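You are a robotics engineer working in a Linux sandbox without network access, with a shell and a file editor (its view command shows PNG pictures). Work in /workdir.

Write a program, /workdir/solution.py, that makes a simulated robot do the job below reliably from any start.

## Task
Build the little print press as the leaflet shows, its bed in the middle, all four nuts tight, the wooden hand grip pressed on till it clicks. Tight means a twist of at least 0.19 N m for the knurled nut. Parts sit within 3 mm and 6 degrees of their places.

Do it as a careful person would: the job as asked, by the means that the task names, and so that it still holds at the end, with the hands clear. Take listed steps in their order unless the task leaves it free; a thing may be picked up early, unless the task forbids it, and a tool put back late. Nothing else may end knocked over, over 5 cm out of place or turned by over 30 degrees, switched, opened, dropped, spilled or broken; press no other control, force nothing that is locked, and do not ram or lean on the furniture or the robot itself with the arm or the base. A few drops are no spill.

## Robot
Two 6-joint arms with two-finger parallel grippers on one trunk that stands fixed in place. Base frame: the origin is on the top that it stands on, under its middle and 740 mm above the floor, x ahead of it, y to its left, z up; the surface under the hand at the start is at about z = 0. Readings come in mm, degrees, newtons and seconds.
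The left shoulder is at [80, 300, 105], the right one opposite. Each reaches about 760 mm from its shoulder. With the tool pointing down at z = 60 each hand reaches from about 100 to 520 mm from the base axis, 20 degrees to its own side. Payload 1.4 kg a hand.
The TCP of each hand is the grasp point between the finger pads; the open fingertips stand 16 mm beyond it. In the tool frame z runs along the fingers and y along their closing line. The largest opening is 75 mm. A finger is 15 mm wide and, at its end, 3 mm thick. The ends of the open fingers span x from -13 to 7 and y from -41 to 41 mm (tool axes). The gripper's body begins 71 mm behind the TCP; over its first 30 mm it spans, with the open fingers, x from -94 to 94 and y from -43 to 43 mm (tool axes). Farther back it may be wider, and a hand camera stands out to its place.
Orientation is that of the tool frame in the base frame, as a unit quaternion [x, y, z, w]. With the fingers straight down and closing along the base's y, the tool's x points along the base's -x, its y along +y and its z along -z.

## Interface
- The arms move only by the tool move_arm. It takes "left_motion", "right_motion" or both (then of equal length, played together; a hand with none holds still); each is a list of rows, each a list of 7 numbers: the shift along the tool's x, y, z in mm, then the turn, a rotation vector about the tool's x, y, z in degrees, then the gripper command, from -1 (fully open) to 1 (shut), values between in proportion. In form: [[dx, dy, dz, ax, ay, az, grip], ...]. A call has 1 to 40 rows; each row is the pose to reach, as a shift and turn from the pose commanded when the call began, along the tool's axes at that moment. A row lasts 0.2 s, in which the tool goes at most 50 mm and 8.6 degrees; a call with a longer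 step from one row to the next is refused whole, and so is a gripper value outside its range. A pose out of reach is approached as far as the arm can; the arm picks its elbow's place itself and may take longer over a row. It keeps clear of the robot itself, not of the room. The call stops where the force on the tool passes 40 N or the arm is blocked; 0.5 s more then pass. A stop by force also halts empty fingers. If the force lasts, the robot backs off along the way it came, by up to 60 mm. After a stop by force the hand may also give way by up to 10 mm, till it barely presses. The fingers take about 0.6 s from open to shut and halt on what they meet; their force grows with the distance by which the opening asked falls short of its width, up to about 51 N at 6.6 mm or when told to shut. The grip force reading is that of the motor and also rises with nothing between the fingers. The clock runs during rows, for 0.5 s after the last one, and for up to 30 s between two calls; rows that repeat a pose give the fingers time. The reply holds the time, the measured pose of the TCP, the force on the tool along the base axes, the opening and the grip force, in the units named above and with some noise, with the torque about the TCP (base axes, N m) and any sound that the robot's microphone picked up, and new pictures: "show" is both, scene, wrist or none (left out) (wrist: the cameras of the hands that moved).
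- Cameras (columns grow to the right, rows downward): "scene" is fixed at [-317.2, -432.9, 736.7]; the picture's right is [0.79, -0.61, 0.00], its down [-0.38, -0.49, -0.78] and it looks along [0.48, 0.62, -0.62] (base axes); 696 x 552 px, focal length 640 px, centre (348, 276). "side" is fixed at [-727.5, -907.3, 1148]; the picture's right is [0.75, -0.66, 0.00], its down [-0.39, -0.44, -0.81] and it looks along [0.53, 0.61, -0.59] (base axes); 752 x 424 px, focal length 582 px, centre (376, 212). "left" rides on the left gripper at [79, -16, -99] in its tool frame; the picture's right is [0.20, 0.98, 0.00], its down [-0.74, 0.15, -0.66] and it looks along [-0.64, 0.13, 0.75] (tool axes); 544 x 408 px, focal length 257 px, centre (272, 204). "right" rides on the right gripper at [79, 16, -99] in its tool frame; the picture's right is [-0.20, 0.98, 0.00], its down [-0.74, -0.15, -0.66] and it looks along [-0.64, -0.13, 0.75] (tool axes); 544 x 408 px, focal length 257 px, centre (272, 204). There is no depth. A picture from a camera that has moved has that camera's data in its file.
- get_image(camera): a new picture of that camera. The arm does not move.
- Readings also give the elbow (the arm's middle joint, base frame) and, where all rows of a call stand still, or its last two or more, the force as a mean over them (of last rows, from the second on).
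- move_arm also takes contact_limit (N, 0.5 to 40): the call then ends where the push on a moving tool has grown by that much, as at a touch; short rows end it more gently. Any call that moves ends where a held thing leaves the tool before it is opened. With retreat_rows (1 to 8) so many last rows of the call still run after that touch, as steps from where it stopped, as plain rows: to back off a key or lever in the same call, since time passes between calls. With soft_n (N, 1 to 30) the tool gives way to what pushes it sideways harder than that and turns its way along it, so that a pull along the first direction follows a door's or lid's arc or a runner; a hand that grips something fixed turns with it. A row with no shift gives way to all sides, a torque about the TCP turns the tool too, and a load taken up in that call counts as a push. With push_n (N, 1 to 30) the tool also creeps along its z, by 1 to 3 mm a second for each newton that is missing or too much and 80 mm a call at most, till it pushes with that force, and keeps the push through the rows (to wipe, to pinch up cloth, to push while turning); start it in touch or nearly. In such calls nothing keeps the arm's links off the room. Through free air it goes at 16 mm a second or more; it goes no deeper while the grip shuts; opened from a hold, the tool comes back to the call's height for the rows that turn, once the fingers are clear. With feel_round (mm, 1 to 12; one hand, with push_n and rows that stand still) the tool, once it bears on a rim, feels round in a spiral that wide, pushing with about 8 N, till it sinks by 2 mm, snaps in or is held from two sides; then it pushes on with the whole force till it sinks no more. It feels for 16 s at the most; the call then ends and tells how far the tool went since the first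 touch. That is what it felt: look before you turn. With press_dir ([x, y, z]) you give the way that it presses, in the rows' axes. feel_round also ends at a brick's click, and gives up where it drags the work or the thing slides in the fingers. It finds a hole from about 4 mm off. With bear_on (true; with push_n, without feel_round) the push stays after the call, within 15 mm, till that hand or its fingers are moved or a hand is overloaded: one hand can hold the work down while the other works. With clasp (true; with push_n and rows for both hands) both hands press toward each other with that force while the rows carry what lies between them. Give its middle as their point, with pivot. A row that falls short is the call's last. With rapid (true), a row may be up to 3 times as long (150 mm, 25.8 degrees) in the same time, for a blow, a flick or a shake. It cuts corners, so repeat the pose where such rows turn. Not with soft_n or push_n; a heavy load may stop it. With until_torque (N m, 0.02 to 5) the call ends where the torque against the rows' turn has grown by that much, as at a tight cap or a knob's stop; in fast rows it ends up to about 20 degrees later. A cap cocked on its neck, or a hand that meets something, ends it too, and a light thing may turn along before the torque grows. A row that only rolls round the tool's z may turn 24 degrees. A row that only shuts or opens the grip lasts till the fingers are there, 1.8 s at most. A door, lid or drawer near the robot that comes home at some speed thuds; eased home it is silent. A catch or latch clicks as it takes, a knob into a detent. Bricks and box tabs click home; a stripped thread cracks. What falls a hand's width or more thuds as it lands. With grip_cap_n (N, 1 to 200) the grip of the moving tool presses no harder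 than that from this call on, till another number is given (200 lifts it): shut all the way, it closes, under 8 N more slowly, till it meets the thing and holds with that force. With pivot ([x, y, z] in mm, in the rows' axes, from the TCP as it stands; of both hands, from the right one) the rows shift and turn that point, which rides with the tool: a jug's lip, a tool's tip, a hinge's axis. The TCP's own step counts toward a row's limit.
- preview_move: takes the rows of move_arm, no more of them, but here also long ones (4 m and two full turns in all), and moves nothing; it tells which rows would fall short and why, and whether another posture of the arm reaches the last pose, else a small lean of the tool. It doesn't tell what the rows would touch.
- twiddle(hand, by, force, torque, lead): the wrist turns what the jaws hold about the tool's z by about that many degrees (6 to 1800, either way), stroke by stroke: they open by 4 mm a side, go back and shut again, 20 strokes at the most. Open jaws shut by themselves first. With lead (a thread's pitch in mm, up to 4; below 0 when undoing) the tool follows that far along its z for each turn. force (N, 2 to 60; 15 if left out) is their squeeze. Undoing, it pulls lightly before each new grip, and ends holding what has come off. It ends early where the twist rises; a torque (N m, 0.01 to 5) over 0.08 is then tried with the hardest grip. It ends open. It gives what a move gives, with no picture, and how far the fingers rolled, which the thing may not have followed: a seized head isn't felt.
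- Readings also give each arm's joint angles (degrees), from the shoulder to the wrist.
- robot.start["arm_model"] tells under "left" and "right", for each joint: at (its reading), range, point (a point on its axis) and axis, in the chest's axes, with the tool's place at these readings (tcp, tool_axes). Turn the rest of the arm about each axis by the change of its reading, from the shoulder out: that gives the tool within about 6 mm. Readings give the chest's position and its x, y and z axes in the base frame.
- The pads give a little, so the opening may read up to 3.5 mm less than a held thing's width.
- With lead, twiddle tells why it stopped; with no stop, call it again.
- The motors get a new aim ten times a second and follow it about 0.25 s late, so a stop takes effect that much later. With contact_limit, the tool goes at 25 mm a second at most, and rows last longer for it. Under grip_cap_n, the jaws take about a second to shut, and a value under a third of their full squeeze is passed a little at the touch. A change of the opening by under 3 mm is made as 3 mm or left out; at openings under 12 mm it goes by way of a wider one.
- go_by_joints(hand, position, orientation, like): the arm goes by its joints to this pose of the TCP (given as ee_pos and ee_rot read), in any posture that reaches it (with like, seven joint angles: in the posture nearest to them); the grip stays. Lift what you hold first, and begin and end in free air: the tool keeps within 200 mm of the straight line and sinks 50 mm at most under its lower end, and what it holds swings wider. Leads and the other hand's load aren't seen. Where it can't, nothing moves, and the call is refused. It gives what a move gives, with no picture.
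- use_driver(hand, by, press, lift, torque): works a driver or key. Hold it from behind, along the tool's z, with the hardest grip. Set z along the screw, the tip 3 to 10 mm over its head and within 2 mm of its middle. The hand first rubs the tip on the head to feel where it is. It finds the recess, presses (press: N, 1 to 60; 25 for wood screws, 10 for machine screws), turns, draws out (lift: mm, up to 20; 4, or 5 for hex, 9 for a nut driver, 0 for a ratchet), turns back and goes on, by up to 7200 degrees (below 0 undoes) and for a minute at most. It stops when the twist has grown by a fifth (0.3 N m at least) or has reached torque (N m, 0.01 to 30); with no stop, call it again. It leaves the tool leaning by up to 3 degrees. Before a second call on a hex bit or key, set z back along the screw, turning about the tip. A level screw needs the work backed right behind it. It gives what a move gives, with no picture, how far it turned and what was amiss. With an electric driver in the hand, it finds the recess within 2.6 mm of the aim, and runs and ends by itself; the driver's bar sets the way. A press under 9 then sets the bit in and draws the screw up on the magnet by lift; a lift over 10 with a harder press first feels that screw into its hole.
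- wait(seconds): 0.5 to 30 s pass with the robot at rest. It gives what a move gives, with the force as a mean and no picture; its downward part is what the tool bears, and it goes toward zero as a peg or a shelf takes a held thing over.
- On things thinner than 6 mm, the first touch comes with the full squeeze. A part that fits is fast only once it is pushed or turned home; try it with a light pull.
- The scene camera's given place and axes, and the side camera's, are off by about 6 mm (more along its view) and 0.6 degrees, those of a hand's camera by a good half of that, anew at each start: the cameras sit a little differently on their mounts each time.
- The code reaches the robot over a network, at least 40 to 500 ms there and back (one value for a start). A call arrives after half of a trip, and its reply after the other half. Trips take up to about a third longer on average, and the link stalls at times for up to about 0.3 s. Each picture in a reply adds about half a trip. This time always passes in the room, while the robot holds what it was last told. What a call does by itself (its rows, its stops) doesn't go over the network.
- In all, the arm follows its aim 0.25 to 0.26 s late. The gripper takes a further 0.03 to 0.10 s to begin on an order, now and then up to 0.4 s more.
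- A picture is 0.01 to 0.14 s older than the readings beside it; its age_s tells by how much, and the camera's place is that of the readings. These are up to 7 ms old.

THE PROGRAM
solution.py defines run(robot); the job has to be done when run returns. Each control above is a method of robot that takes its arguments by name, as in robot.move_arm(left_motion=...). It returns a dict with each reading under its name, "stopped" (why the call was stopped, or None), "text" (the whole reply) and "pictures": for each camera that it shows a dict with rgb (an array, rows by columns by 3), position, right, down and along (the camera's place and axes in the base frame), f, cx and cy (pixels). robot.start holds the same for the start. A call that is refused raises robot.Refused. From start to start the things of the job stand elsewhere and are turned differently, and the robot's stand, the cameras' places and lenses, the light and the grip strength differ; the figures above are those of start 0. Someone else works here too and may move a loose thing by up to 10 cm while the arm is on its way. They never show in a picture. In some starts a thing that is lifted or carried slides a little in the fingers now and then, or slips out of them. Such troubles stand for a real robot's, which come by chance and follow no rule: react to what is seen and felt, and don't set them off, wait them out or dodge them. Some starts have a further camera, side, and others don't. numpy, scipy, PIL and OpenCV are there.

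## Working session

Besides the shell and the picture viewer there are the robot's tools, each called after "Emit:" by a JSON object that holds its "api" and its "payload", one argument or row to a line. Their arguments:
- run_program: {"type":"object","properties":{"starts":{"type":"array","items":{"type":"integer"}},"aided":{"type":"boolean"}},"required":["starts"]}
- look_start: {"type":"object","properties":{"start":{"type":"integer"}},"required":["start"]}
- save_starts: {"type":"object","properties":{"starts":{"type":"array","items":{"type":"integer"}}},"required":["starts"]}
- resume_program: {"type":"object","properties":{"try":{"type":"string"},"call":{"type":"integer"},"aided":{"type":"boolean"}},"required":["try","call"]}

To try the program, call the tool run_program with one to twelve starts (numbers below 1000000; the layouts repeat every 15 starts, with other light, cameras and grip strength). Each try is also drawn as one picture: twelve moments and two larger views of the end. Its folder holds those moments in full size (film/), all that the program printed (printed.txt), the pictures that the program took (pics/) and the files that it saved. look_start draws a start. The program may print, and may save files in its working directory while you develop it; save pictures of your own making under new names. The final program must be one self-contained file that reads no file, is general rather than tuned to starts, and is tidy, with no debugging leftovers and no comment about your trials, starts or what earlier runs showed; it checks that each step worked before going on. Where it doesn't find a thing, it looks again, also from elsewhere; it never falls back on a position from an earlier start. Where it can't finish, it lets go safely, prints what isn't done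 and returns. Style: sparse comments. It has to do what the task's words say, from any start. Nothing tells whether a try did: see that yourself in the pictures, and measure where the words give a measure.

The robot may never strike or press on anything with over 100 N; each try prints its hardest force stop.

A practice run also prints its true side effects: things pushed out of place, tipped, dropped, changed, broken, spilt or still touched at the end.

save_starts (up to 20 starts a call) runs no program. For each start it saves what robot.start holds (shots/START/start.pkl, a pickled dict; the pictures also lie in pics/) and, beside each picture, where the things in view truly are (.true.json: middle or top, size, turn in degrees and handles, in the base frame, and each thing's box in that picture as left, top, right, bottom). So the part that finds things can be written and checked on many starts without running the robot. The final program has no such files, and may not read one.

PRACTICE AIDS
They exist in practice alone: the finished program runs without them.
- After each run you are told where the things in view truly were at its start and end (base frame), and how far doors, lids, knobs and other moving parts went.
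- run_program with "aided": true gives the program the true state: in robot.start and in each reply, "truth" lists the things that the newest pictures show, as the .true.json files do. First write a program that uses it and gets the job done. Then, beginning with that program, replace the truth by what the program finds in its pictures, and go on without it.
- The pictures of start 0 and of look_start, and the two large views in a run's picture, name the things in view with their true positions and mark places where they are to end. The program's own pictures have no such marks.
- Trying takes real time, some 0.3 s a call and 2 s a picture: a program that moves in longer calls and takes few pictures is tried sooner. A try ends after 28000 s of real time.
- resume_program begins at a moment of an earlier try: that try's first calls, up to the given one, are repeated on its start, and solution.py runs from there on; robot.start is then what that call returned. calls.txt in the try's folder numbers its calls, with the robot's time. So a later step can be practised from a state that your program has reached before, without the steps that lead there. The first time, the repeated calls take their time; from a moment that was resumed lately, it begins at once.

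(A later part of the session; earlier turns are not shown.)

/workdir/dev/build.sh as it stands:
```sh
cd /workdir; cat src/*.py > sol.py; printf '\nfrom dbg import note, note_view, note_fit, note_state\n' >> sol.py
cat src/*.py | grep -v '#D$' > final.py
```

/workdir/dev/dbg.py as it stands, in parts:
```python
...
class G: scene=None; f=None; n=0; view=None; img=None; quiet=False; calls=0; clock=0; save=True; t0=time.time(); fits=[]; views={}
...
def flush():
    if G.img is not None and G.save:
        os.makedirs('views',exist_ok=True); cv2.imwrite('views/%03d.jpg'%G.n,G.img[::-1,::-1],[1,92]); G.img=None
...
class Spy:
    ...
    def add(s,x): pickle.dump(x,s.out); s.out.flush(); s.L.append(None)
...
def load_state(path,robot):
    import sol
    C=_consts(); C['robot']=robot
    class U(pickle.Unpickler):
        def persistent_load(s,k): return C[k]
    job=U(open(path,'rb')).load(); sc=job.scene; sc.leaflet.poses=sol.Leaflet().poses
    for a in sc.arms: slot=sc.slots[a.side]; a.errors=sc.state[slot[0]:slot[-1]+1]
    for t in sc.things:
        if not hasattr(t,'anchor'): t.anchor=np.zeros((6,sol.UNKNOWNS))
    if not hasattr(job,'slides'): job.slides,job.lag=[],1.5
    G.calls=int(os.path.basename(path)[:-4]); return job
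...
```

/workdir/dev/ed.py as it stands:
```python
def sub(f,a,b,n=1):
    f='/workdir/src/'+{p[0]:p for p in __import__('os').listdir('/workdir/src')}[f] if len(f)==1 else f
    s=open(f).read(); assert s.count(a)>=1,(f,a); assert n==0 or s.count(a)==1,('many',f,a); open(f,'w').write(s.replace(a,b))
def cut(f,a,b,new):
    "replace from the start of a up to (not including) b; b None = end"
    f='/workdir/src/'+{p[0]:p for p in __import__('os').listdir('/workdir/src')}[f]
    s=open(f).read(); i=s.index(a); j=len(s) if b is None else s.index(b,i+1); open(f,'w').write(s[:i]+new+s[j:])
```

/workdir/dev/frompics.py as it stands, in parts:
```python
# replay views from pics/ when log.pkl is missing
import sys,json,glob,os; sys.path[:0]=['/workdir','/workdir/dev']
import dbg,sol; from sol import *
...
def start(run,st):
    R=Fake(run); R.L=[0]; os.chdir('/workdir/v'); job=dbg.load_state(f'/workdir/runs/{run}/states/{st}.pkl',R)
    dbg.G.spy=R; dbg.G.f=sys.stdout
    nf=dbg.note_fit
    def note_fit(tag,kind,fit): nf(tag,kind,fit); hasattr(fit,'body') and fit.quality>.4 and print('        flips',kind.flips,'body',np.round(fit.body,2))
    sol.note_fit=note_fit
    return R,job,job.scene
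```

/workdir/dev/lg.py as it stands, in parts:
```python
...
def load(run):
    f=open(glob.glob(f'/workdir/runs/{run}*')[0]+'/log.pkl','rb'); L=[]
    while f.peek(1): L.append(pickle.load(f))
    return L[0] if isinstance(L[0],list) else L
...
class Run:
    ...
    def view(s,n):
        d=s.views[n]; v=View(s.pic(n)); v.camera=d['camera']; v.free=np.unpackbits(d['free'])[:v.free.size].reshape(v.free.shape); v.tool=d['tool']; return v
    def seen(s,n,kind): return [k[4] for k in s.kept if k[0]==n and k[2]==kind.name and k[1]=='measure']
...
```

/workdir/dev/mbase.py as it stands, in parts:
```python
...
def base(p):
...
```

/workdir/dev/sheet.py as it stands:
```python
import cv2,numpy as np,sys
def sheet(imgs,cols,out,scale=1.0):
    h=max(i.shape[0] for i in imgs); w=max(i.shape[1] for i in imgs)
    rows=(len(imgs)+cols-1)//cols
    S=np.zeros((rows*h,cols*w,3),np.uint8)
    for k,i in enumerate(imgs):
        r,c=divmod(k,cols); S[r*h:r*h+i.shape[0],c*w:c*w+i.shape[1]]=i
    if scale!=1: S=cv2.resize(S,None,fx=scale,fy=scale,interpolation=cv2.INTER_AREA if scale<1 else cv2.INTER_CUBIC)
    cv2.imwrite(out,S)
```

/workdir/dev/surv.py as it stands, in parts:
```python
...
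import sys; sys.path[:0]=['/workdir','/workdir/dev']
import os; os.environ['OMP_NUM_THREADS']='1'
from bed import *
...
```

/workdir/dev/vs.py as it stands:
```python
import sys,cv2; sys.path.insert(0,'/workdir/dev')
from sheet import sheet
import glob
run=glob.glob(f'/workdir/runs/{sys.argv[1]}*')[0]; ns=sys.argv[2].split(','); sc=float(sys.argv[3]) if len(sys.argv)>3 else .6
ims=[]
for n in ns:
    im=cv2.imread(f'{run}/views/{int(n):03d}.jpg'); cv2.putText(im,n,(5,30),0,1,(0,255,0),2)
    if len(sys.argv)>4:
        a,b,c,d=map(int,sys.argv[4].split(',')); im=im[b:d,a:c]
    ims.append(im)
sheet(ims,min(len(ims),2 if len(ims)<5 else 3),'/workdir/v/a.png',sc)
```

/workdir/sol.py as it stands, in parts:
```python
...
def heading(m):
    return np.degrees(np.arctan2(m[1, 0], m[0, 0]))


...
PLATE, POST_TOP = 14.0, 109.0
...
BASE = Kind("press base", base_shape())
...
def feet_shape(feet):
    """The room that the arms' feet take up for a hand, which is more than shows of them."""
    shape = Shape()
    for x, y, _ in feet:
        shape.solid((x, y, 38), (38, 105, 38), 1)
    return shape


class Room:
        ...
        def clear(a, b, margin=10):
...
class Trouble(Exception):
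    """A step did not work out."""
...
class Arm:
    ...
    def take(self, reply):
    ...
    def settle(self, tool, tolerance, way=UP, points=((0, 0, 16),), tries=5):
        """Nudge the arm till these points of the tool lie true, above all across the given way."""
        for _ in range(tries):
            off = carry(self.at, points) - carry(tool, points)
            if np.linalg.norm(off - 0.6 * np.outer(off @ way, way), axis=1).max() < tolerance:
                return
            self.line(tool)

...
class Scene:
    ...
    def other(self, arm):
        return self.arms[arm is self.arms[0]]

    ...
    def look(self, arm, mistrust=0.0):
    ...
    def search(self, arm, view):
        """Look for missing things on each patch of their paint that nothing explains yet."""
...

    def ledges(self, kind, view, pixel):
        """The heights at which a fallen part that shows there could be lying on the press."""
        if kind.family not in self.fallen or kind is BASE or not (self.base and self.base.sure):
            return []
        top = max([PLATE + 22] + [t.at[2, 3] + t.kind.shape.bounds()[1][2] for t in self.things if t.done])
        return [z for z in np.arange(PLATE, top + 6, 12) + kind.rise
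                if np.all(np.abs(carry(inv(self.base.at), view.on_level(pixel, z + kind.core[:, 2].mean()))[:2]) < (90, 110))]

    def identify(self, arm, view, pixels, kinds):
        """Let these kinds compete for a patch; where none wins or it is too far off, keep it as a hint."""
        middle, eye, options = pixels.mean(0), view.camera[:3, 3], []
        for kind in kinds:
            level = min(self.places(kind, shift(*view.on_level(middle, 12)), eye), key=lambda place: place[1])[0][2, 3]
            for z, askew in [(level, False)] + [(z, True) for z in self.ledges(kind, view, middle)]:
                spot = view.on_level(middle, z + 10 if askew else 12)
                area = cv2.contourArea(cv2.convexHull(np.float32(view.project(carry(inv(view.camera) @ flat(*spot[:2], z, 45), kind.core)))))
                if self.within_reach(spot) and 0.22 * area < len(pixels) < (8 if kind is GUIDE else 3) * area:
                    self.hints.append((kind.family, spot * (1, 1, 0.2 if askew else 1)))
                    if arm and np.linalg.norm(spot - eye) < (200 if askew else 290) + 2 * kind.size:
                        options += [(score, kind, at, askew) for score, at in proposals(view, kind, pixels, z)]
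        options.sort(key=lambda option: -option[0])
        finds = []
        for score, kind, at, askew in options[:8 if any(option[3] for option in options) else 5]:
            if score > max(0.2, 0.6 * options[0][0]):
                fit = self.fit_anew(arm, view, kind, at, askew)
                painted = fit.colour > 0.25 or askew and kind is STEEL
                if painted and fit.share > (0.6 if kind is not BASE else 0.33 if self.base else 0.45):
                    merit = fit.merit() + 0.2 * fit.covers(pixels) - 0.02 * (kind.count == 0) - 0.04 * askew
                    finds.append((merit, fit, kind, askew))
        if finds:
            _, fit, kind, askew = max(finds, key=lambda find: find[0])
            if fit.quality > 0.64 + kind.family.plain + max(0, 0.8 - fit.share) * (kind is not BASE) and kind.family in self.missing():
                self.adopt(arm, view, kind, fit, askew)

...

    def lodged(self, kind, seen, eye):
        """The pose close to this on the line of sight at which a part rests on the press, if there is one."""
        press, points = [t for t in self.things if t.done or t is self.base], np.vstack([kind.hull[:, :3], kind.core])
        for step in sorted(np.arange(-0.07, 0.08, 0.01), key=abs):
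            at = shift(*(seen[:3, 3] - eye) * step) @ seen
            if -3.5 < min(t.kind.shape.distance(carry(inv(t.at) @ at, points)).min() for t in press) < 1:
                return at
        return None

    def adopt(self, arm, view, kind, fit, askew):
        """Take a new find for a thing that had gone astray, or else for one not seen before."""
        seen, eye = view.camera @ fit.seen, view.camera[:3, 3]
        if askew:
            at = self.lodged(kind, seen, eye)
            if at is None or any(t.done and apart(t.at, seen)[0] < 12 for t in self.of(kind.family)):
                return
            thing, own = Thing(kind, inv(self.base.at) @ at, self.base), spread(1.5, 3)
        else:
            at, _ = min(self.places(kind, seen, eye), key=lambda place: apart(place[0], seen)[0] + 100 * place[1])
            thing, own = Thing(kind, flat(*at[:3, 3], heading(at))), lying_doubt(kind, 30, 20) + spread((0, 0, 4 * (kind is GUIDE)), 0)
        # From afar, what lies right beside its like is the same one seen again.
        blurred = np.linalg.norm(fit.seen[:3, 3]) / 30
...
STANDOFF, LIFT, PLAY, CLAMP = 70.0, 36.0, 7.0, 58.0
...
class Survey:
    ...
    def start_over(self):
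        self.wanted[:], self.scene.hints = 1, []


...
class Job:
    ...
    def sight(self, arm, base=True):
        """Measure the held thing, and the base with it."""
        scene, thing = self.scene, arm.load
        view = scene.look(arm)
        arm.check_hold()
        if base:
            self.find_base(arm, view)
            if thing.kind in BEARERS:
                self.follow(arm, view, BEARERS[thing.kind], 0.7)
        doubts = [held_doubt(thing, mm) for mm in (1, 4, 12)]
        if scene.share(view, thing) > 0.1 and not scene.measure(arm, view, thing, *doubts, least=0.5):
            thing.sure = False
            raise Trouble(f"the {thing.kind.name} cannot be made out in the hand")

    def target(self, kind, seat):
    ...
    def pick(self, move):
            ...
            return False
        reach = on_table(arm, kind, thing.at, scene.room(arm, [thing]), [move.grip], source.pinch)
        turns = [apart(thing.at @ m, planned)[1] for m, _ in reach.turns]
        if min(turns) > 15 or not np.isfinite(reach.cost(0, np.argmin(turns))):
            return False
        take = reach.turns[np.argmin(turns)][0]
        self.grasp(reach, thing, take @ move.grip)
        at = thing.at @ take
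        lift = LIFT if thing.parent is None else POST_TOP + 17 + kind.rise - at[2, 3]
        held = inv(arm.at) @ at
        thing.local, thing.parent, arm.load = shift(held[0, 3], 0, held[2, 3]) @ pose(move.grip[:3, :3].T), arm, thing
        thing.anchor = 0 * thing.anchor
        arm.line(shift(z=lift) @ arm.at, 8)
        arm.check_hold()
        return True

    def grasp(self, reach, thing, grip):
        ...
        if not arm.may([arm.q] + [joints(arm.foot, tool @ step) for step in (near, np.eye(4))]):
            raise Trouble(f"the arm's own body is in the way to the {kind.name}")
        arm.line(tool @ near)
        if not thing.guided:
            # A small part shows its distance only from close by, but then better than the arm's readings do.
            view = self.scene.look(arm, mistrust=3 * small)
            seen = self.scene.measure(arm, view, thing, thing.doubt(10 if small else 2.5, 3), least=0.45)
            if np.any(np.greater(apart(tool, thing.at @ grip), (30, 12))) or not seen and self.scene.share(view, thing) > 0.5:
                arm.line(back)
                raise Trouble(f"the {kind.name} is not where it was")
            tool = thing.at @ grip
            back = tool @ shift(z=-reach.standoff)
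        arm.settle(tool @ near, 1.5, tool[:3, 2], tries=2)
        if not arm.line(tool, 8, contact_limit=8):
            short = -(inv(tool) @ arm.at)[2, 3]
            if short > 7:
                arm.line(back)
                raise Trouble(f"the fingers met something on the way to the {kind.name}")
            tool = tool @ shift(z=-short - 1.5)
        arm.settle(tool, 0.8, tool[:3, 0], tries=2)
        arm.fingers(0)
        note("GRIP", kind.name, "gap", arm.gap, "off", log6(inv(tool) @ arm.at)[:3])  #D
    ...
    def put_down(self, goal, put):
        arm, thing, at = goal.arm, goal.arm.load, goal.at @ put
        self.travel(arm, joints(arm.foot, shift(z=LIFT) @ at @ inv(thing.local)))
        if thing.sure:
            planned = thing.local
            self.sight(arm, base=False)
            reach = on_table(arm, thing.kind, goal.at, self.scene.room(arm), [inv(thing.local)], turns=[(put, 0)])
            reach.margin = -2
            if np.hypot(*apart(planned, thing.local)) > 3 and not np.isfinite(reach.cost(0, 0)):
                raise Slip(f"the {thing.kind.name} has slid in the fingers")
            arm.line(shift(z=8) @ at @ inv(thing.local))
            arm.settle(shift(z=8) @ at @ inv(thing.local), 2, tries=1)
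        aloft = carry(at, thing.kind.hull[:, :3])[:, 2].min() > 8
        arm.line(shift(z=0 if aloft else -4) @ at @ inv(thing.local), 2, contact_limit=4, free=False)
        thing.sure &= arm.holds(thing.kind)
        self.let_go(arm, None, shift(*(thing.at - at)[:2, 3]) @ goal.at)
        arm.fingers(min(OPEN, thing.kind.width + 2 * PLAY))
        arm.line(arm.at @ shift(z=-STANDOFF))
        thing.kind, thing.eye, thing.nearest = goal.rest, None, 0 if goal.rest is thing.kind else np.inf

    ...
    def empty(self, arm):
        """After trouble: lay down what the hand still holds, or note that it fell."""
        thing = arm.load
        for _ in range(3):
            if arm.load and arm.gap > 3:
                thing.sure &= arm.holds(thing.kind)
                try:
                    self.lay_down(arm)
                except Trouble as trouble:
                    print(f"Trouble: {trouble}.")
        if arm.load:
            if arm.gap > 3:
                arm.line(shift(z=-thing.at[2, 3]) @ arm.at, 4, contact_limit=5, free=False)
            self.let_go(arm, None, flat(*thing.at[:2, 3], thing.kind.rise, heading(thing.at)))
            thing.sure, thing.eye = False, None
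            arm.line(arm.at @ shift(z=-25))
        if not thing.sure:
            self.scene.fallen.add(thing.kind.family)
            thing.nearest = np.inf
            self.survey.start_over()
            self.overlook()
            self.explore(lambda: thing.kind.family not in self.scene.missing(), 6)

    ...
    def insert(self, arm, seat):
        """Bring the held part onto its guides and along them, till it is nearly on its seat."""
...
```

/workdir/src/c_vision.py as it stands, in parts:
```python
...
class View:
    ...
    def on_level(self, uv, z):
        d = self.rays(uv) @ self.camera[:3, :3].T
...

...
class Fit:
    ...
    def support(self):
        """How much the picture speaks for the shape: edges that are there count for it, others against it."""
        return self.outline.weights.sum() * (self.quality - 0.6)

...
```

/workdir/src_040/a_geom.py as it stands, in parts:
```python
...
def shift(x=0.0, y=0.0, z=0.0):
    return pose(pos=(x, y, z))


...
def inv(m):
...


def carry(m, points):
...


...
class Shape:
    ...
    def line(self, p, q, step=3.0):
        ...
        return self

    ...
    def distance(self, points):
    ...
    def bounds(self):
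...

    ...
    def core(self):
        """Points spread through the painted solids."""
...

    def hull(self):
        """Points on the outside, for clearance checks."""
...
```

```bash
cd /workdir; cat src/e_arm.py; cat dev/ed.py; cat dev/exp.py
```

```text
# ---------------------------------------------------------------- moving an arm

class Trouble(Exception):
    """A step did not work out."""


class Slip(Trouble):
    """A held part has moved in the fingers or left them."""


# What is unknown of an arm: joint offsets, give under weight, passing errors (degrees), the camera's seat.
ARM_DOUBT = np.r_[np.full(6, 2.2), 0.2, 0.25, 0.8, 0.8, np.full(6, 0.25), 2, 2, 4, np.radians([0.22, 0.22, 0.22])]
PASSING = slice(10, 16)


class Arm:
    """One arm. Poses are true ones unless called read: the errors between them are learnt from pictures."""

    def __init__(self, robot, side, errors):
        self.robot, self.side, self.errors = robot, side, errors
        self.sign = 1 if side == "left" else -1
        self.foot = np.add(robot.start["chest position"], (60, 300 * self.sign, 0))
        self.clicked, self.failed = False, []
        self.take(robot.start)
        self.sent, self.opening, self.load, self.last_seen = self.read, OPEN, None, self.read_q
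        self.seat = inv(self.read) @ View(robot.start["pictures"][side]).camera

    def take(self, reply):
        def reading(name):
            return reply[f"{self.side}_{name}"]
        self.read = pose(Rotation.from_quat(reading("ee_rot")).as_matrix(), reading("ee_pos"))
        self.read_q, self.gap = joints(self.foot, self.read), reading("finger_gap")
        self.twist = reading("moment")[2]
        self.force, self.moment = np.array(reading("force")), np.array(reading("moment"))  #D
        self.clicked |= bool(re.search("heard.*(snap|click)", reply["text"]))

    def error_terms(self, q):
        return np.c_[np.eye(6), np.eye(6)[:, 1:5] * gravity_load(frames(self.foot, q)), np.eye(6)]

    @property
    def q(self):
        return self.read_q + self.error_terms(self.read_q) @ self.errors[:16]

    @property
    def at(self):
        return frames(self.foot, self.q)[-1]

    @property
    def mount(self):
        return self.seat @ exp6(self.errors[16:])

    def leeway(self, tools):
        return leeway(self.foot, joints(self.foot, tools) - (self.q - self.read_q))

    def as_read(self, q):
        read = q
        for _ in range(2):
            read = q - self.error_terms(read) @ self.errors[:16]
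        return frames(self.foot, read)[-1]

    def hand(self, gap=None):
        hand = hand_balls(self.sign, self.gap if gap is None else gap)
        return hand._replace(balls=np.vstack([hand.balls, placed(self.load.local, self.load.kind.hull)])) if self.load else hand

    def body(self, q):
        """The links and the hand as obstacles for the other arm."""
        chain, links = frames(self.foot, q), Shape()
        upper = placed(chain[1], np.array([(0, 0, 65, 42), (0, 0, 130, 38)]))
        for *centre, radius in np.vstack([upper, link_balls(chain)]):
            links.solid(centre, (radius,) * 3, 2)
        return [(links, np.eye(4)), (hand_shape(self.sign, self.gap), chain[-1])]

    def motion(self, reads):
        moves = [log6(inv(self.sent) @ read) for read in reads]
        return {f"{self.side}_motion": [np.r_[x[:3], np.degrees(x[3:]), 1 - 2 * self.opening / OPEN].tolist() for x in moves]}

    def may(self, stops):
        """Ask whether the robot would let the arm go through these joint angles, for its own body."""
        lengths = np.r_[0, np.cumsum(np.abs(np.diff(stops, axis=0)).max(1) + 1e-3)]
        marks = np.unique(np.r_[np.linspace(0, lengths[-1], 20), lengths[-20:]])[1:]
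        path = np.transpose([np.interp(marks, lengths, angles) for angles in np.transpose(stops)])
        try:
            return "robot's body" not in self.robot.preview_move(**self.motion(map(self.as_read, path)))["text"]
        except self.robot.Refused:
            return True

    def play(self, reads, mm=45.0, degrees=8.0, free=True, **options):
        """Go through these read poses. Tells whether the arm got to the end without a stop."""
        path = []
        for read in reads:
            path += between(path[-1] if path else self.sent, read, mm, degrees)
        while path:
            chunk, path = path[:40], path[40:]
            try:
                reply = self.robot.move_arm(**self.motion(chunk), **options)
            except self.robot.Refused as refusal:
                raise Trouble(f"a move was refused: {refusal}") from None
            self.take(reply)
            if reply["stopped"] or "out of reach" in reply["text"]:
                note("  stop", self.side, reply["stopped"], self.force, [t for t in reply["text"].split("\n") if "reach" in t])  #D
                self.sent = self.read
                return False
            self.sent = chunk[-1]
        if free:
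            # Part of what the arm fell short by will last: allow for it in the next move.
            short = log6(inv(self.sent) @ self.read)
            self.sent = self.sent @ exp6(short * np.repeat((np.clip(np.linalg.norm(short[:3]) / 3, 0.45, 0.9), 0.45), 3))
        return True

    def line(self, tool, mm=12.0, degrees=4.0, **options):
        steps = between(self.at, tool, 25, 10)
        return self.play([self.as_read(joints(self.foot, step)) for step in steps], mm, degrees, **options)

    def follow(self, stops, pace=1.0):
        """Go through these joint angles, easing in and out of each."""
        reads = []
        for a, b in zip(stops, stops[1:]):
            if np.any(a != b):
                mm, degrees = apart(frames(self.foot, a)[-1], frames(self.foot, b)[-1])
                n = int(max(mm / 27, degrees / 5.5, np.abs(b - a).max() / 6) / pace) + 2
                reads += [self.as_read(a + (b - a) * (3 - 2 * t) * t * t) for t in np.arange(1, n + 1) / n]
        return self.play(reads)

    def settle(self, tool, tolerance, way=UP, points=((0, 0, 16),), tries=5):
        """Nudge the arm till these points of the tool lie true, above all across the given way."""
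        for _ in range(tries):
            off = carry(self.at, points) - carry(tool, points)
            if np.linalg.norm(off - 0.6 * np.outer(off @ way, way), axis=1).max() < tolerance:
                return
            self.line(tool)

    def fingers(self, opening, **options):
        self.opening = opening
        self.play([self.sent] * 2, free=False, **options)

    def holds(self, kind):
        return -5 < self.gap - kind.width < 4

    def check_hold(self):
        if self.load and not (self.holds(self.load.kind) if self.load.sure else self.gap > 3):
            raise Slip(f"the {self.load.kind.name} has slipped")

    def rest(self):
        self.take(self.robot.wait(seconds=0.5))

    def picture(self):
        self.rest()
        view = View(self.robot.get_image(camera=self.side)["pictures"][self.side])
        view.camera = self.at @ self.mount
        return view

    def mask(self, view):
        """Rule out the hand's own parts in its picture."""
        fingers = [[(x, side * (self.gap / 2 + y), z) for z, front, rear, thick in pair for x in (front, rear) for y in (0, thick + 1)]
                   for side in (1, -1) for pair in zip(FINGER, FINGER[1:])]
        view.cover(view.free, fingers + [list(itertools.product((10, -93), (-52, 52), (-60.5, -90)))], self.at, 3)
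def sub(f,a,b,n=1):
    f='/workdir/src/'+{p[0]:p for p in __import__('os').listdir('/workdir/src')}[f] if len(f)==1 else f
    s=open(f).read(); assert s.count(a)>=1,(f,a); assert n==0 or s.count(a)==1,('many',f,a); open(f,'w').write(s.replace(a,b))
def cut(f,a,b,new):
    "replace from the start of a up to (not including) b; b None = end"
    f='/workdir/src/'+{p[0]:p for p in __import__('os').listdir('/workdir/src')}[f]
    s=open(f).read(); i=s.index(a); j=len(s) if b is None else s.index(b,i+1); open(f,'w').write(s[:i]+new+s[j:])
import dbg,sol
from dbg import note
from sol import *
def fresh(spy): sol.run(spy)
def resumed(job):
    job.build(); note('LEFT',job.undone())
    for arm in job.scene.arms: job.park(arm)
```

```bash
cd /workdir; ls runs/041_start150/states | sort -n | tail -22 | tr '\n' ' '; python dev/vs.py 041_start150 95,96,97,98,99,100 0.6; awk -F'[][ ]' '$2>=640 && $2<=720' runs/041_start150/out.txt | grep -E "TROUBLE|PLAN|found|GRIP|view" | head -50
```

```text
524.pkl 530.pkl 556.pkl 562.pkl 586.pkl 590.pkl 613.pkl 619.pkl 623.pkl 629.pkl 653.pkl 660.pkl 671.pkl 686.pkl 705.pkl 720.pkl 736.pkl 755.pkl 771.pkl 787.pkl 794.pkl 810.pkl [641 1614] GRIP short bearing block gap 15.40 off [-0.4   0.01  0.  ]
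[647 1632] view 94 left tcp [120.38  95.54  81.24] gap 15.40 q [-118.  -24.   62.   46.   44.   93.]
[653 1643] PLAN short bearing block right cost 1.51 from [128.37  88.08   0.  ] to [100.  30.   0.] grip [ 6.43  0.   75.47] -40.00 False 0 1
[660 1669] view 95 right tcp [169.58  60.72 129.23] gap 75.00 q [51. 25. -3. 73. 40. 77.]
[666 1684] view 96 left tcp [192.66  -2.61 162.81] gap 75.00 q [-44.  16.   0.  73. -41. -42.]
[666 1684] found short bearing block [181.46  59.89  -0.03] 172.53 tumbled 
[666 1684] PLAN short bearing block left cost 1.09 from [181.46  59.89  -0.03] to [310. 120.   0.] grip [26.87  0.   21.27] -5.00 False 0 2
[671 1726] view 97 left tcp [146.73  61.4   91.44] gap 75.00 q [-84.  -8.  30.  63.   4. 104.]
[671 1726] found short bearing block [191.    60.99  14.95] 171.43 tumbled [-0.14  0.01  0.99]
[671 1726] PLAN short bearing block left cost 1.20 from [191.    60.99  14.95] to [370. 180.   0.] grip [27.74  0.   20.06] 10.00 False 0 2
[675 1766] view 98 left tcp [139.9   68.02  98.59] gap 75.00 q [-74.  -9.  28.  60.  15. -63.]
[680 1775] view 99 left tcp [164.57  64.    52.77] gap 36.10 q [-66.  -2.  32.  50.  11. -57.]
[684 1783] GRIP short bearing block gap 15.40 off [-0.7   0.4  -0.08]
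[686 1786] TROUBLE the fingers missed the short bearing block
[686 1786] PLAN short bearing block right cost 6.79 from [200.37  59.55  -0.23] to [130. -30.   0.] grip [23.74  0.   20.41] 35.00 False 2 2
[692 1828] view 100 right tcp [141.32  61.8   56.57] gap 75.00 q [ 87.  22.   4.  64. -37.  96.]
[697 1835] view 101 right tcp [152.78  65.06  47.99] gap 28.50 q [ 86.  24.   5.  62. -39.  96.]
[703 1846] GRIP short bearing block gap 15.40 off [ 0.07 -0.63  0.19]
[705 1849] TROUBLE the fingers missed the short bearing block
[705 1849] PLAN short bearing block left cost 2.28 from [196.14  57.83   7.18] to [370. 180.   0.] grip [24.26  0.   19.63] -10.00 False 0 2
[711 1879] view 102 left tcp [183.81  69.54  93.3 ] gap 75.00 q [-51.   8.  15.  67. -10. -40.]
[716 1886] view 103 left tcp [159.96  67.63  56.02] gap 36.10 q [-57.   3.  28.  54.  -7. -48.]
[718 1891] GRIP short bearing block gap 15.40 off [-0.28 -0.29 -0.72]
[720 1895] TROUBLE the fingers missed the short bearing block
[720 1895] PLAN short bearing block right cost 1.76 from [184.57  60.95  10.82] to [100.  30.   0.] grip [27.74  0.   20.06] 10.00 False 0 2
```

View /workdir/v/a.png

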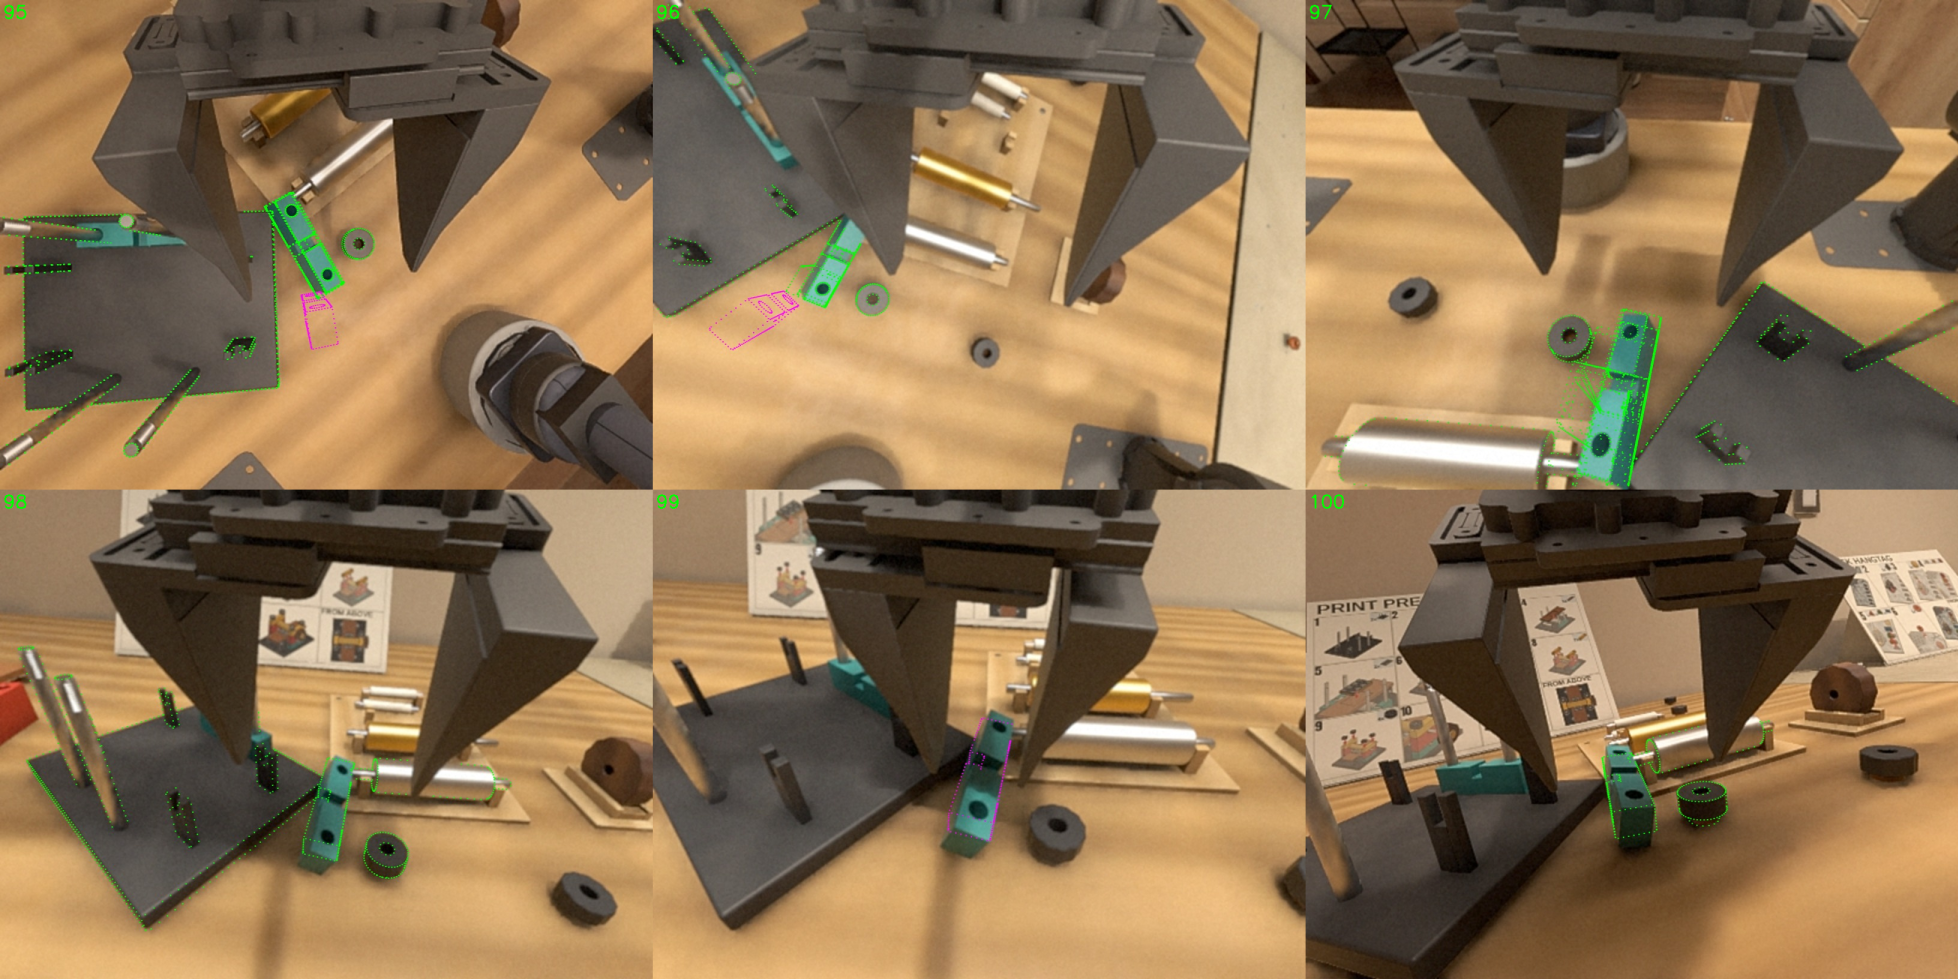

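```bash
cd /workdir; cp -r src src_041b; cat > /tmp/e1.py <<'EOF'
import sys; sys.path.insert(0,'/workdir/dev')
from ed import *
# misses
sub('h','''            arm.line(back)
            raise Trouble(f"the fingers missed the {kind.name}")
''','''            arm.line(back)
            thing.nearest = np.inf
            self.scene.misses[kind] += 1
            raise Trouble(f"the fingers missed the {kind.name}")
        self.scene.misses.clear()
''')
sub('f','''0.02 * (kind.count == 0) - 0.04 * askew
''','''0.02 * (kind.count == 0) - 0.04 * askew - 0.08 * self.misses[kind]
''')
cut('f','    def ledges(','    def identify(','''    def supports(self):
        return [(t.kind.shape, t.at) for t in self.things if t.sure] + [(kind.stand, at) for kind, at in self.stands.items()]

    def ledges(self, kind, view, pixel):
        """The heights at which a fallen part that shows there could be lying askew, on the press or propped on something."""
        if kind.family not in self.fallen or kind is BASE or not (self.base and self.base.sure):
            return []
        top = max([PLATE + 22] + [t.at[2, 3] + t.kind.shape.bounds()[1][2] for t in self.things if t.done])
        spots = {z: view.on_level(pixel, z + kind.core[:, 2].mean()) for z in np.arange(PLATE, top + 6, 12) + kind.rise}
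        levels = [z for z, spot in spots.items() if np.all(np.abs(carry(inv(self.base.at), spot)[:2]) < (90, 110))]
        spot = view.on_level(pixel, 12)
        gap = min(shape.distance(carry(inv(at), spot[None]))[0] for shape, at in self.supports())
        return levels + [kind.rise + 4] * bool(-5 < gap < kind.size / 2)

''')
cut('f','    def lodged(','    def adopt(','''    def lodged(self, kind, seen, eye):
        """The pose close to this on the line of sight at which a part rests on something, if there is one."""
        points = np.vstack([kind.hull[:, :3], kind.core])
        for step in sorted(np.arange(-0.07, 0.08, 0.01), key=abs):
            at = shift(*(seen[:3, 3] - eye) * step) @ seen
            gap = min(shape.distance(carry(inv(place) @ at, points)).min() for shape, place in self.supports())
            if -3.5 < min(gap, carry(at, points)[:, 2].min()) < 1:
                return at
        return None

''')
sub('f','''        if askew:
            at = self.lodged''','''        if askew and (seen[2, 2] < 0.997 or seen[2, 3] > kind.rise + 8):
            at = self.lodged''')
sub('h','''        lift = LIFT if thing.parent is None else POST_TOP + 17 + kind.rise - at[2, 3]
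''','''        lift = POST_TOP + 17 + kind.rise - at[2, 3] if thing.parent and np.hypot(*thing.local[:2, 3]) < 120 else LIFT
''')
sub('h','''            arm.line(shift(z=8) @ at @ inv(thing.local))
            arm.settle(''','''            if not arm.line(shift(z=8) @ at @ inv(thing.local), contact_limit=8) and thing.at[2, 3] > at[2, 3] + 18:
                raise Trouble(f"something is in the way of the {thing.kind.name}")
            arm.settle(''')
sub('h','''            thing.nearest = np.inf
            self.survey.start_over()
''','''            thing.nearest, thing.lead = np.inf, 0.0
            self.survey.start_over()
''')
sub('h','''        thing.sure = False
        self.scene.fallen.add(thing.kind)
''','''        thing.sure, thing.lead = False, 0.0
        self.scene.fallen.add(thing.kind)
''')
sub('c','(self.quality - 0.6)','(self.quality - 0.62)')
sub('/workdir/dev/dbg.py','''    if not hasattr(job,'slides')''','''        if not hasattr(t,'lead'): t.lead=np.inf
    if not hasattr(sc,'feet'): sc.feet=(sol.feet_shape([a.foot for a in sc.arms]),np.eye(4))
    if not hasattr(sc,'misses'): sc.misses=__import__('collections').Counter()
    if not hasattr(job,'slides')''')
EOF
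python /tmp/e1.py; sh dev/build.sh; grep -n "def distance" -A12 src/a_geom.py; grep -n "def core" -A22 src/a_geom.py
```

```text
179:    def distance(self, points):
180-        d = np.abs(points[None] - self.centres[:, None])
181-        q = d - self.halves[:, None]
182-        rods = self.axes.any(1)
183-        if rods.any():
184-            axes, half = self.axes[rods][:, None], self.halves[rods][:, None]
185-            radial = np.sqrt((d[rods] ** 2 * (1 - axes)).sum(2)) - (half * (1 - axes)).max(2)
186-            q[rods] = np.stack([radial, (q[rods] * axes).sum(2), np.full_like(radial, -1e3)], 2)
187-        return (np.sqrt((np.maximum(q, 0) ** 2).sum(2)) + np.minimum(q.max(2), 0)).min(0)
188-
189-    def moved(self, m):
190-        """A copy, turned by right angles and shifted."""
191-        shape, rot = Shape(self.colour, self.rough), m[:3, :3].round()
211:    def core(self):
212-        """Points spread through the painted solids."""
213-        points = RNG.uniform(*self.bounds(), (6000, 3))
214-        paint = Shape()
215-        for i in np.flatnonzero(self.painted):
216-            paint.solid(self.centres[i], self.halves[i], self.axes[i].argmax() if self.axes[i].any() else None)
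217-        return points[paint.distance(points) < 0][:400]
218-
219-    def hull(self):
220-        """Points on the outside, for clearance checks."""
221-        points = np.vstack([self.edges(eye)[0] for eye in ((500, 900, 0), (-500, 0, 900))])[::2]
222-        return np.c_[points, np.zeros(len(points))]
```

```bash
cd /workdir; cat > /tmp/e2.py <<'EOF'
import sys; sys.path.insert(0,'/workdir/dev')
from ed import *
sub('f','''        finds = []
        for score, kind, at, askew in options[:8 if any(option[3] for option in options) else 5]:
            if score > max(0.2, 0.6 * options[0][0]):
''','''        finds, tried = [], set()
        for rank, (score, kind, at, askew) in enumerate(options):
            if score > max(0.2, 0.6 * options[0][0]) and (rank < 5 + 3 * askew or (kind, askew) not in tried):
                tried.add((kind, askew))
''')
EOF
python /tmp/e2.py; sh dev/build.sh; grep -c "fingers met" runs/039_*/out.txt runs/041_*/out.txt | grep -v ':0'; cat > /tmp/t8.py <<'EOF'
# each view on its own: what would search() find for the missing family
import sys; sys.path[:0]=['/workdir','/workdir/dev']
import os; os.environ['OMP_NUM_THREADS']='1'
from lg import *
import time,dbg,sol
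cv2.setNumThreads(1)
class Fake:
    def __init__(s,L): s.L=L; s.start=L[0][2]; s.i=0
    def wait(s,**k): return s.L[s.i-1][2]
    def get_image(s,**k): return s.L[s.i][2]
run,fam,lo,hi=sys.argv[1],getattr(sol,sys.argv[2]),int(sys.argv[3]),int(sys.argv[4]); verbose='-v' in sys.argv
L=load(run); R=Fake(L); os.chdir('/workdir/v')
sts=sorted(int(f[:-4]) for f in os.listdir(f'/workdir/runs/{run}/states'))
dbg.G.quiet=not verbose; dbg.G.save=verbose; dbg.G.spy=R; dbg.G.f=sys.stdout
n=0
for i,(name,k,r) in enumerate(L):
    if name!='get_image' or k['camera'] not in('left','right'): continue
    n+=1
    if not lo<=n<=hi: continue
    st=max(s for s in sts if s<=i)
    job=dbg.load_state(f'/workdir/runs/{run}/states/{st}.pkl',R); sc=job.scene; dbg.G.n=n-1
    R.i=i; arm=sc.arms[k['camera']=='right']; sc.other(arm).take(L[i-1][2])
    sc.things=[t for t in sc.things if t.kind.family is not fam or t.done]; sc.fallen.add(fam)
    old=set(sc.things); t0=time.time(); v=sc.look(arm); sc.search(arm,v)
    print('view',n,'%.1fs'%(time.time()-t0),[(([fam]+fam.tumbles).index(t.kind) if t.kind.family is fam else t.kind.name,t.at[:3,3].round().tolist(),round(heading(t.at)),t.at[2,:3].round(2).tolist(),round(t.evidence,2),bool(t.parent)) for t in sc.things if t not in old],flush=True)
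dbg.flush()
EOF
cp /tmp/t8.py dev/alone.py; python dev/alone.py 041_start150 SHORT 95 112
```

```text
view 95 2.6s [(0, [186.0, 67.0, 7.0], -9, [0.12, 0.36, 0.92], np.float64(0.88), True)]
view 96 2.3s [(3, [181.0, 60.0, -0.0], 173, [-0.0, -0.0, 1.0], np.float64(0.76), False)]
view 97 3.5s [(0, [185.0, 66.0, 8.0], 171, [-0.12, -0.35, 0.93], np.float64(0.96), True)]
view 98 2.8s [(0, [187.0, 65.0, 8.0], -8, [0.12, 0.35, 0.93], np.float64(0.82), True)]
view 99 3.1s [(0, [185.0, 65.0, 9.0], 171, [-0.12, -0.36, 0.92], np.float64(0.89), True)]
view 100 2.3s [(0, [185.0, 63.0, 9.0], 172, [-0.13, -0.22, 0.97], np.float64(0.95), True)]
view 101 0.6s []
view 102 2.5s [(0, [184.0, 59.0, 4.0], 173, [-0.12, 0.01, 0.99], np.float64(0.99), True)]
view 103 2.3s [(0, [183.0, 59.0, 5.0], 173, [-0.09, 0.01, 1.0], np.float64(0.98), True)]
view 104 2.8s [(0, [185.0, 60.0, 4.0], 173, [-0.09, -0.0, 1.0], np.float64(0.89), True)]
view 105 2.3s [(0, [185.0, 60.0, 4.0], 173, [-0.09, -0.0, 1.0], np.float64(0.92), True)]
view 106 2.3s [(0, [185.0, 58.0, 5.0], 173, [-0.08, -0.01, 1.0], np.float64(0.97), True)]
view 107 2.5s [(0, [185.0, 59.0, 4.0], -7, [0.09, 0.01, 1.0], np.float64(0.97), True)]
view 108 2.5s [(0, [184.0, 59.0, 5.0], 173, [-0.08, -0.01, 1.0], np.float64(0.98), True)]
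view 109 2.4s [(0, [185.0, 58.0, 5.0], 174, [-0.08, 0.0, 1.0], np.float64(0.96), True)]
view 110 2.3s [(0, [187.0, 60.0, 4.0], 173, [-0.09, 0.01, 1.0], np.float64(0.89), True)]
view 111 2.5s [(0, [186.0, 61.0, 4.0], 173, [-0.08, 0.0, 1.0], np.float64(0.87), True)]
view 112 5.7s [(0, [184.0, 55.0, 2.0], -5, [0.04, -0.13, 0.99], np.float64(0.85), True)]
```

```bash
cd /workdir; grep -E "TROUBLE|found short" runs/041_start150/out.txt | head -30; python dev/alone.py 041_start150 SHORT 28 94 | sed 's/np.float64//g'
```

```text
[21 52] found short bearing block [453.48 521.77   0.  ] 64.08  
[21 52] found short bearing block [422.49 362.12  -0.  ] 20.05  
[129 273] TROUBLE the short bearing block has slipped
[138 290] found short bearing block [370.73  62.93   0.13] -153.86 tumbled 
[142 329] found short bearing block [372.38  66.21   0.05] -154.00 tumbled 
[192 467] found short bearing block [399.84 114.74   0.05] 31.22 tumbled 
[219 519] found short bearing block [410.85 132.29  -0.03] 119.72 tumbled 
[248 604] found short bearing block [310.37 120.25  -0.03] 57.23 tumbled 
[287 700] found short bearing block [370.6  200.69  -0.01] 93.21 tumbled 
[304 761] TROUBLE the short bearing block has slipped
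[311 770] found short bearing block [277.85 267.38   9.35] 64.72 tumbled [-0.24  0.05  0.97]
[315 794] found short bearing block [276.2  267.75   9.63] 64.70 tumbled [-0.24  0.1   0.97]
[344 866] found short bearing block [370.06 153.09  -0.01] 88.04 tumbled 
[375 939] found short bearing block [370.18 210.52   0.03] 90.35 tumbled 
[407 1016] found short bearing block [340.77 119.46  -0.  ] 89.69 tumbled 
[437 1086] found short bearing block [369.7  148.79  -0.01] 90.21 tumbled 
[466 1182] found short bearing block [402.83 119.56   0.02] 90.19 tumbled 
[498 1267] found short bearing block [104.68  94.19  -0.04] 150.65 tumbled 
[530 1361] found short bearing block [337.91 119.81  -0.  ] 89.53 tumbled 
[562 1432] found short bearing block [400.44 149.02  -0.  ] 90.04 tumbled 
[590 1505] found short bearing block [343.59 149.95  -0.02] 27.05 tumbled 
[619 1562] found short bearing block [399.55 133.59   0.  ] 89.85  
[623 1567] found short bearing block [475.61 178.82  -0.01] 115.90  
[629 1582] found short bearing block [472.11 179.44  -0.02] 115.79 tumbled 
[666 1684] found short bearing block [181.46  59.89  -0.03] 172.53 tumbled 
[671 1726] found short bearing block [191.    60.99  14.95] 171.43 tumbled [-0.14  0.01  0.99]
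[686 1786] TROUBLE the fingers missed the short bearing block
[705 1849] TROUBLE the fingers missed the short bearing block
[720 1895] TROUBLE the fingers missed the short bearing block
[736 1947] TROUBLE the fingers missed the short bearing block
view 28 1.6s [(1, [340.0, 118.0, -0.0], 59, [-0.0, 0.0, 1.0], (0.98), False)]
view 29 1.3s [(1, [340.0, 118.0, -0.0], 59, [0.0, 0.0, 1.0], (0.83), False)]
view 30 0.1s []
view 31 1.4s [(1, [464.0, 158.0, 0.0], 32, [0.0, -0.0, 1.0], (0.69), False)]
view 32 1.3s [(2, [404.0, 118.0, -0.0], -150, [0.0, 0.0, 1.0], (0.79), False)]
view 33 0.9s [(2, [404.0, 117.0, -0.0], -150, [0.0, 0.0, 1.0], (0.74), False)]
view 34 0.1s []
view 35 1.2s [(3, [410.0, 132.0, -0.0], 120, [-0.0, -0.0, 1.0], (0.9), False)]
view 36 1.0s [(3, [412.0, 134.0, 0.0], 120, [-0.0, 0.0, 1.0], (0.87), False)]
view 37 0.1s []
view 38 3.0s [(2, [290.0, 114.0, 0.0], -30, [-0.11, 0.01, 0.99], (0.77), True)]
view 39 1.6s [(2, [310.0, 120.0, -0.0], -123, [-0.0, 0.0, 1.0], (0.98), False)]
view 40 2.3s [(2, [303.0, 116.0, -3.0], 58, [-0.07, 0.04, 1.0], (0.99), True)]
view 41 1.2s [(2, [310.0, 118.0, -0.0], -122, [0.0, 0.0, 1.0], (0.84), False)]
view 42 3.3s [(2, [309.0, 118.0, -0.0], -122, [0.0, 0.0, 1.0], (0.87), False)]
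view 43 3.2s [(2, [309.0, 118.0, -0.0], -122, [0.0, 0.0, 1.0], (0.86), False)]
view 44 1.5s []
view 45 1.3s [(3, [371.0, 201.0, -0.0], 93, [0.0, 0.0, 1.0], (0.97), False)]
view 46 1.6s [(3, [371.0, 201.0, 0.0], 93, [-0.0, 0.01, 1.0], (0.98), False)]
view 47 1.7s []
view 48 3.8s [(3, [278.0, 268.0, 9.0], 65, [-0.24, 0.05, 0.97], (1.0), True)]
view 49 3.5s [(3, [276.0, 268.0, 10.0], 65, [-0.24, 0.1, 0.97], (0.92), True)]
view 50 4.4s [(3, [277.0, 268.0, 9.0], -115, [0.24, -0.05, 0.97], (0.78), True)]
view 51 3.7s [(3, [278.0, 268.0, 9.0], 65, [-0.24, 0.04, 0.97], (0.86), True)]
view 52 2.7s []
view 53 1.2s [(2, [370.0, 154.0, -0.0], -92, [0.0, 0.0, 1.0], (0.92), False)]
view 54 1.3s [(2, [370.0, 150.0, 0.0], -90, [-0.0, 0.0, 1.0], (0.99), False)]
view 55 1.1s []
view 56 1.7s []
view 57 1.3s [(3, [370.0, 210.0, 0.0], 90, [0.0, 0.0, 1.0], (0.92), False)]
view 58 1.4s [(3, [371.0, 210.0, 0.0], 90, [-0.0, 0.01, 1.0], (0.99), False)]
view 59 1.4s []
view 60 0.1s []
view 61 1.3s [(2, [341.0, 119.0, -0.0], -90, [0.0, 0.0, 1.0], (0.9), False)]
view 62 2.7s [(2, [341.0, 117.0, -0.0], -89, [-0.0, 0.0, 1.0], (0.84), False)]
view 63 2.4s []
view 64 1.3s []
view 65 1.2s [(3, [370.0, 149.0, -0.0], 90, [0.0, -0.0, 1.0], (0.93), False)]
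view 66 1.3s [(3, [370.0, 148.0, 0.0], 90, [-0.0, 0.01, 1.0], (0.99), False)]
view 67 1.2s []
view 68 0.1s []
view 69 1.5s [(2, [403.0, 119.0, 0.0], -90, [0.0, 0.0, 1.0], (0.94), False)]
view 70 2.7s [(2, [403.0, 118.0, -0.0], -89, [-0.0, 0.0, 1.0], (0.97), False)]
view 71 1.9s [(2, [402.0, 117.0, -0.0], -87, [-0.0, 0.0, 1.0], (0.79), False)]
view 72 1.1s []
view 73 1.2s [(3, [105.0, 94.0, -0.0], 151, [0.0, -0.0, 1.0], (0.96), False)]
view 74 1.4s [(3, [105.0, 94.0, -0.0], 150, [-0.0, 0.01, 1.0], (0.98), False)]
view 75 1.0s []
view 76 0.1s []
view 77 1.3s [(2, [338.0, 120.0, 0.0], -90, [0.0, -0.0, 1.0], (0.87), False)]
view 78 2.3s [(2, [338.0, 118.0, -0.0], -89, [-0.0, 0.0, 1.0], (0.82), False)]
view 79 2.5s [(1, [341.0, 90.0, 0.0], 100, [-0.0, -0.0, 1.0], (0.65), False)]
view 80 1.6s []
view 81 1.3s [(3, [401.0, 149.0, -0.0], 90, [0.0, 0.0, 1.0], (0.93), False)]
view 82 1.4s [(3, [400.0, 148.0, 0.0], 90, [-0.0, 0.0, 1.0], (0.95), False)]
view 83 1.5s []
view 84 1.3s []
view 85 1.6s [(2, [344.0, 150.0, -0.0], 27, [-0.0, -0.0, 1.0], (0.78), False)]
view 86 1.5s [(2, [344.0, 151.0, -0.0], -151, [0.0, -0.0, 1.0], (0.82), False)]
view 87 1.4s [(2, [344.0, 150.0, -0.0], 27, [-0.0, -0.0, 1.0], (0.76), False)]
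view 88 0.4s []
view 89 1.3s [(0, [400.0, 133.0, 0.0], 90, [0.0, -0.0, 1.0], (0.93), False)]
view 90 1.2s [(0, [476.0, 179.0, -0.0], 116, [0.0, -0.0, 1.0], (0.96), False)]
view 91 0.9s [(0, [471.0, 179.0, -0.0], -64, [0.0, 0.0, 1.0], (0.98), False)]
view 92 0.1s []
view 93 0.1s []
view 94 2.4s []
```

```bash
cd /workdir; for r in runs/039_* runs/041_*; do n=$(grep -c TROUBLE $r/out.txt); [ $n -gt 0 ] && { echo $r; grep TROUBLE $r/out.txt | head -6 | cut -c1-110; }; done
```

```text
runs/039_start120
[115 185] TROUBLE the short bearing block has slipped
[205 347] TROUBLE the short bearing block has slipped
[261 434] TROUBLE the short bearing block is not on the press
[380 602] TROUBLE the bed has slipped
[603 929] TROUBLE the yoke has slipped
runs/039_start122
[758 1266] TROUBLE the nut is not where it was
runs/039_start123
[540 768] TROUBLE the nut has slipped
[960 1457] TROUBLE the nut is not on the press
[970 1475] TROUBLE the nut is not on the press
[982 1501] TROUBLE the nut is not on the press
runs/039_start124
[210 402] TROUBLE the steel roller is not where it was
runs/039_start125
[62 109] TROUBLE the short bearing block has slipped
[94 152] TROUBLE the short bearing block has slipped
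[151 238] TROUBLE the arm's own body is in the way to the short bearing block
[189 292] TROUBLE the short bearing block has slipped
[225 388] TROUBLE the short bearing block is not where it was
runs/039_start127
[123 195] TROUBLE no way to take the white guide roller to its place
[489 700] TROUBLE the yoke is not where it was
runs/039_start128
[468 740] TROUBLE the yoke is not where it was
runs/039_start132
[505 772] TROUBLE the yoke is not where it was
runs/039_start133
[332 625] TROUBLE the tall bearing block has slipped
[389 742] TROUBLE the tall bearing block has slipped
[514 1039] TROUBLE the tall bearing block has slipped
runs/039_start134
[119 229] TROUBLE no way to take the white guide roller to its place
runs/041_start144
[371 646] TROUBLE the tall bearing block has slipped
runs/041_start146
[78 153] TROUBLE the short bearing block is not where it was
[447 689] TROUBLE the yoke has slipped
runs/041_start150
[129 273] TROUBLE the short bearing block has slipped
[304 761] TROUBLE the short bearing block has slipped
[686 1786] TROUBLE the fingers missed the short bearing block
[705 1849] TROUBLE the fingers missed the short bearing block
[720 1895] TROUBLE the fingers missed the short bearing block
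[736 1947] TROUBLE the fingers missed the short bearing block
```

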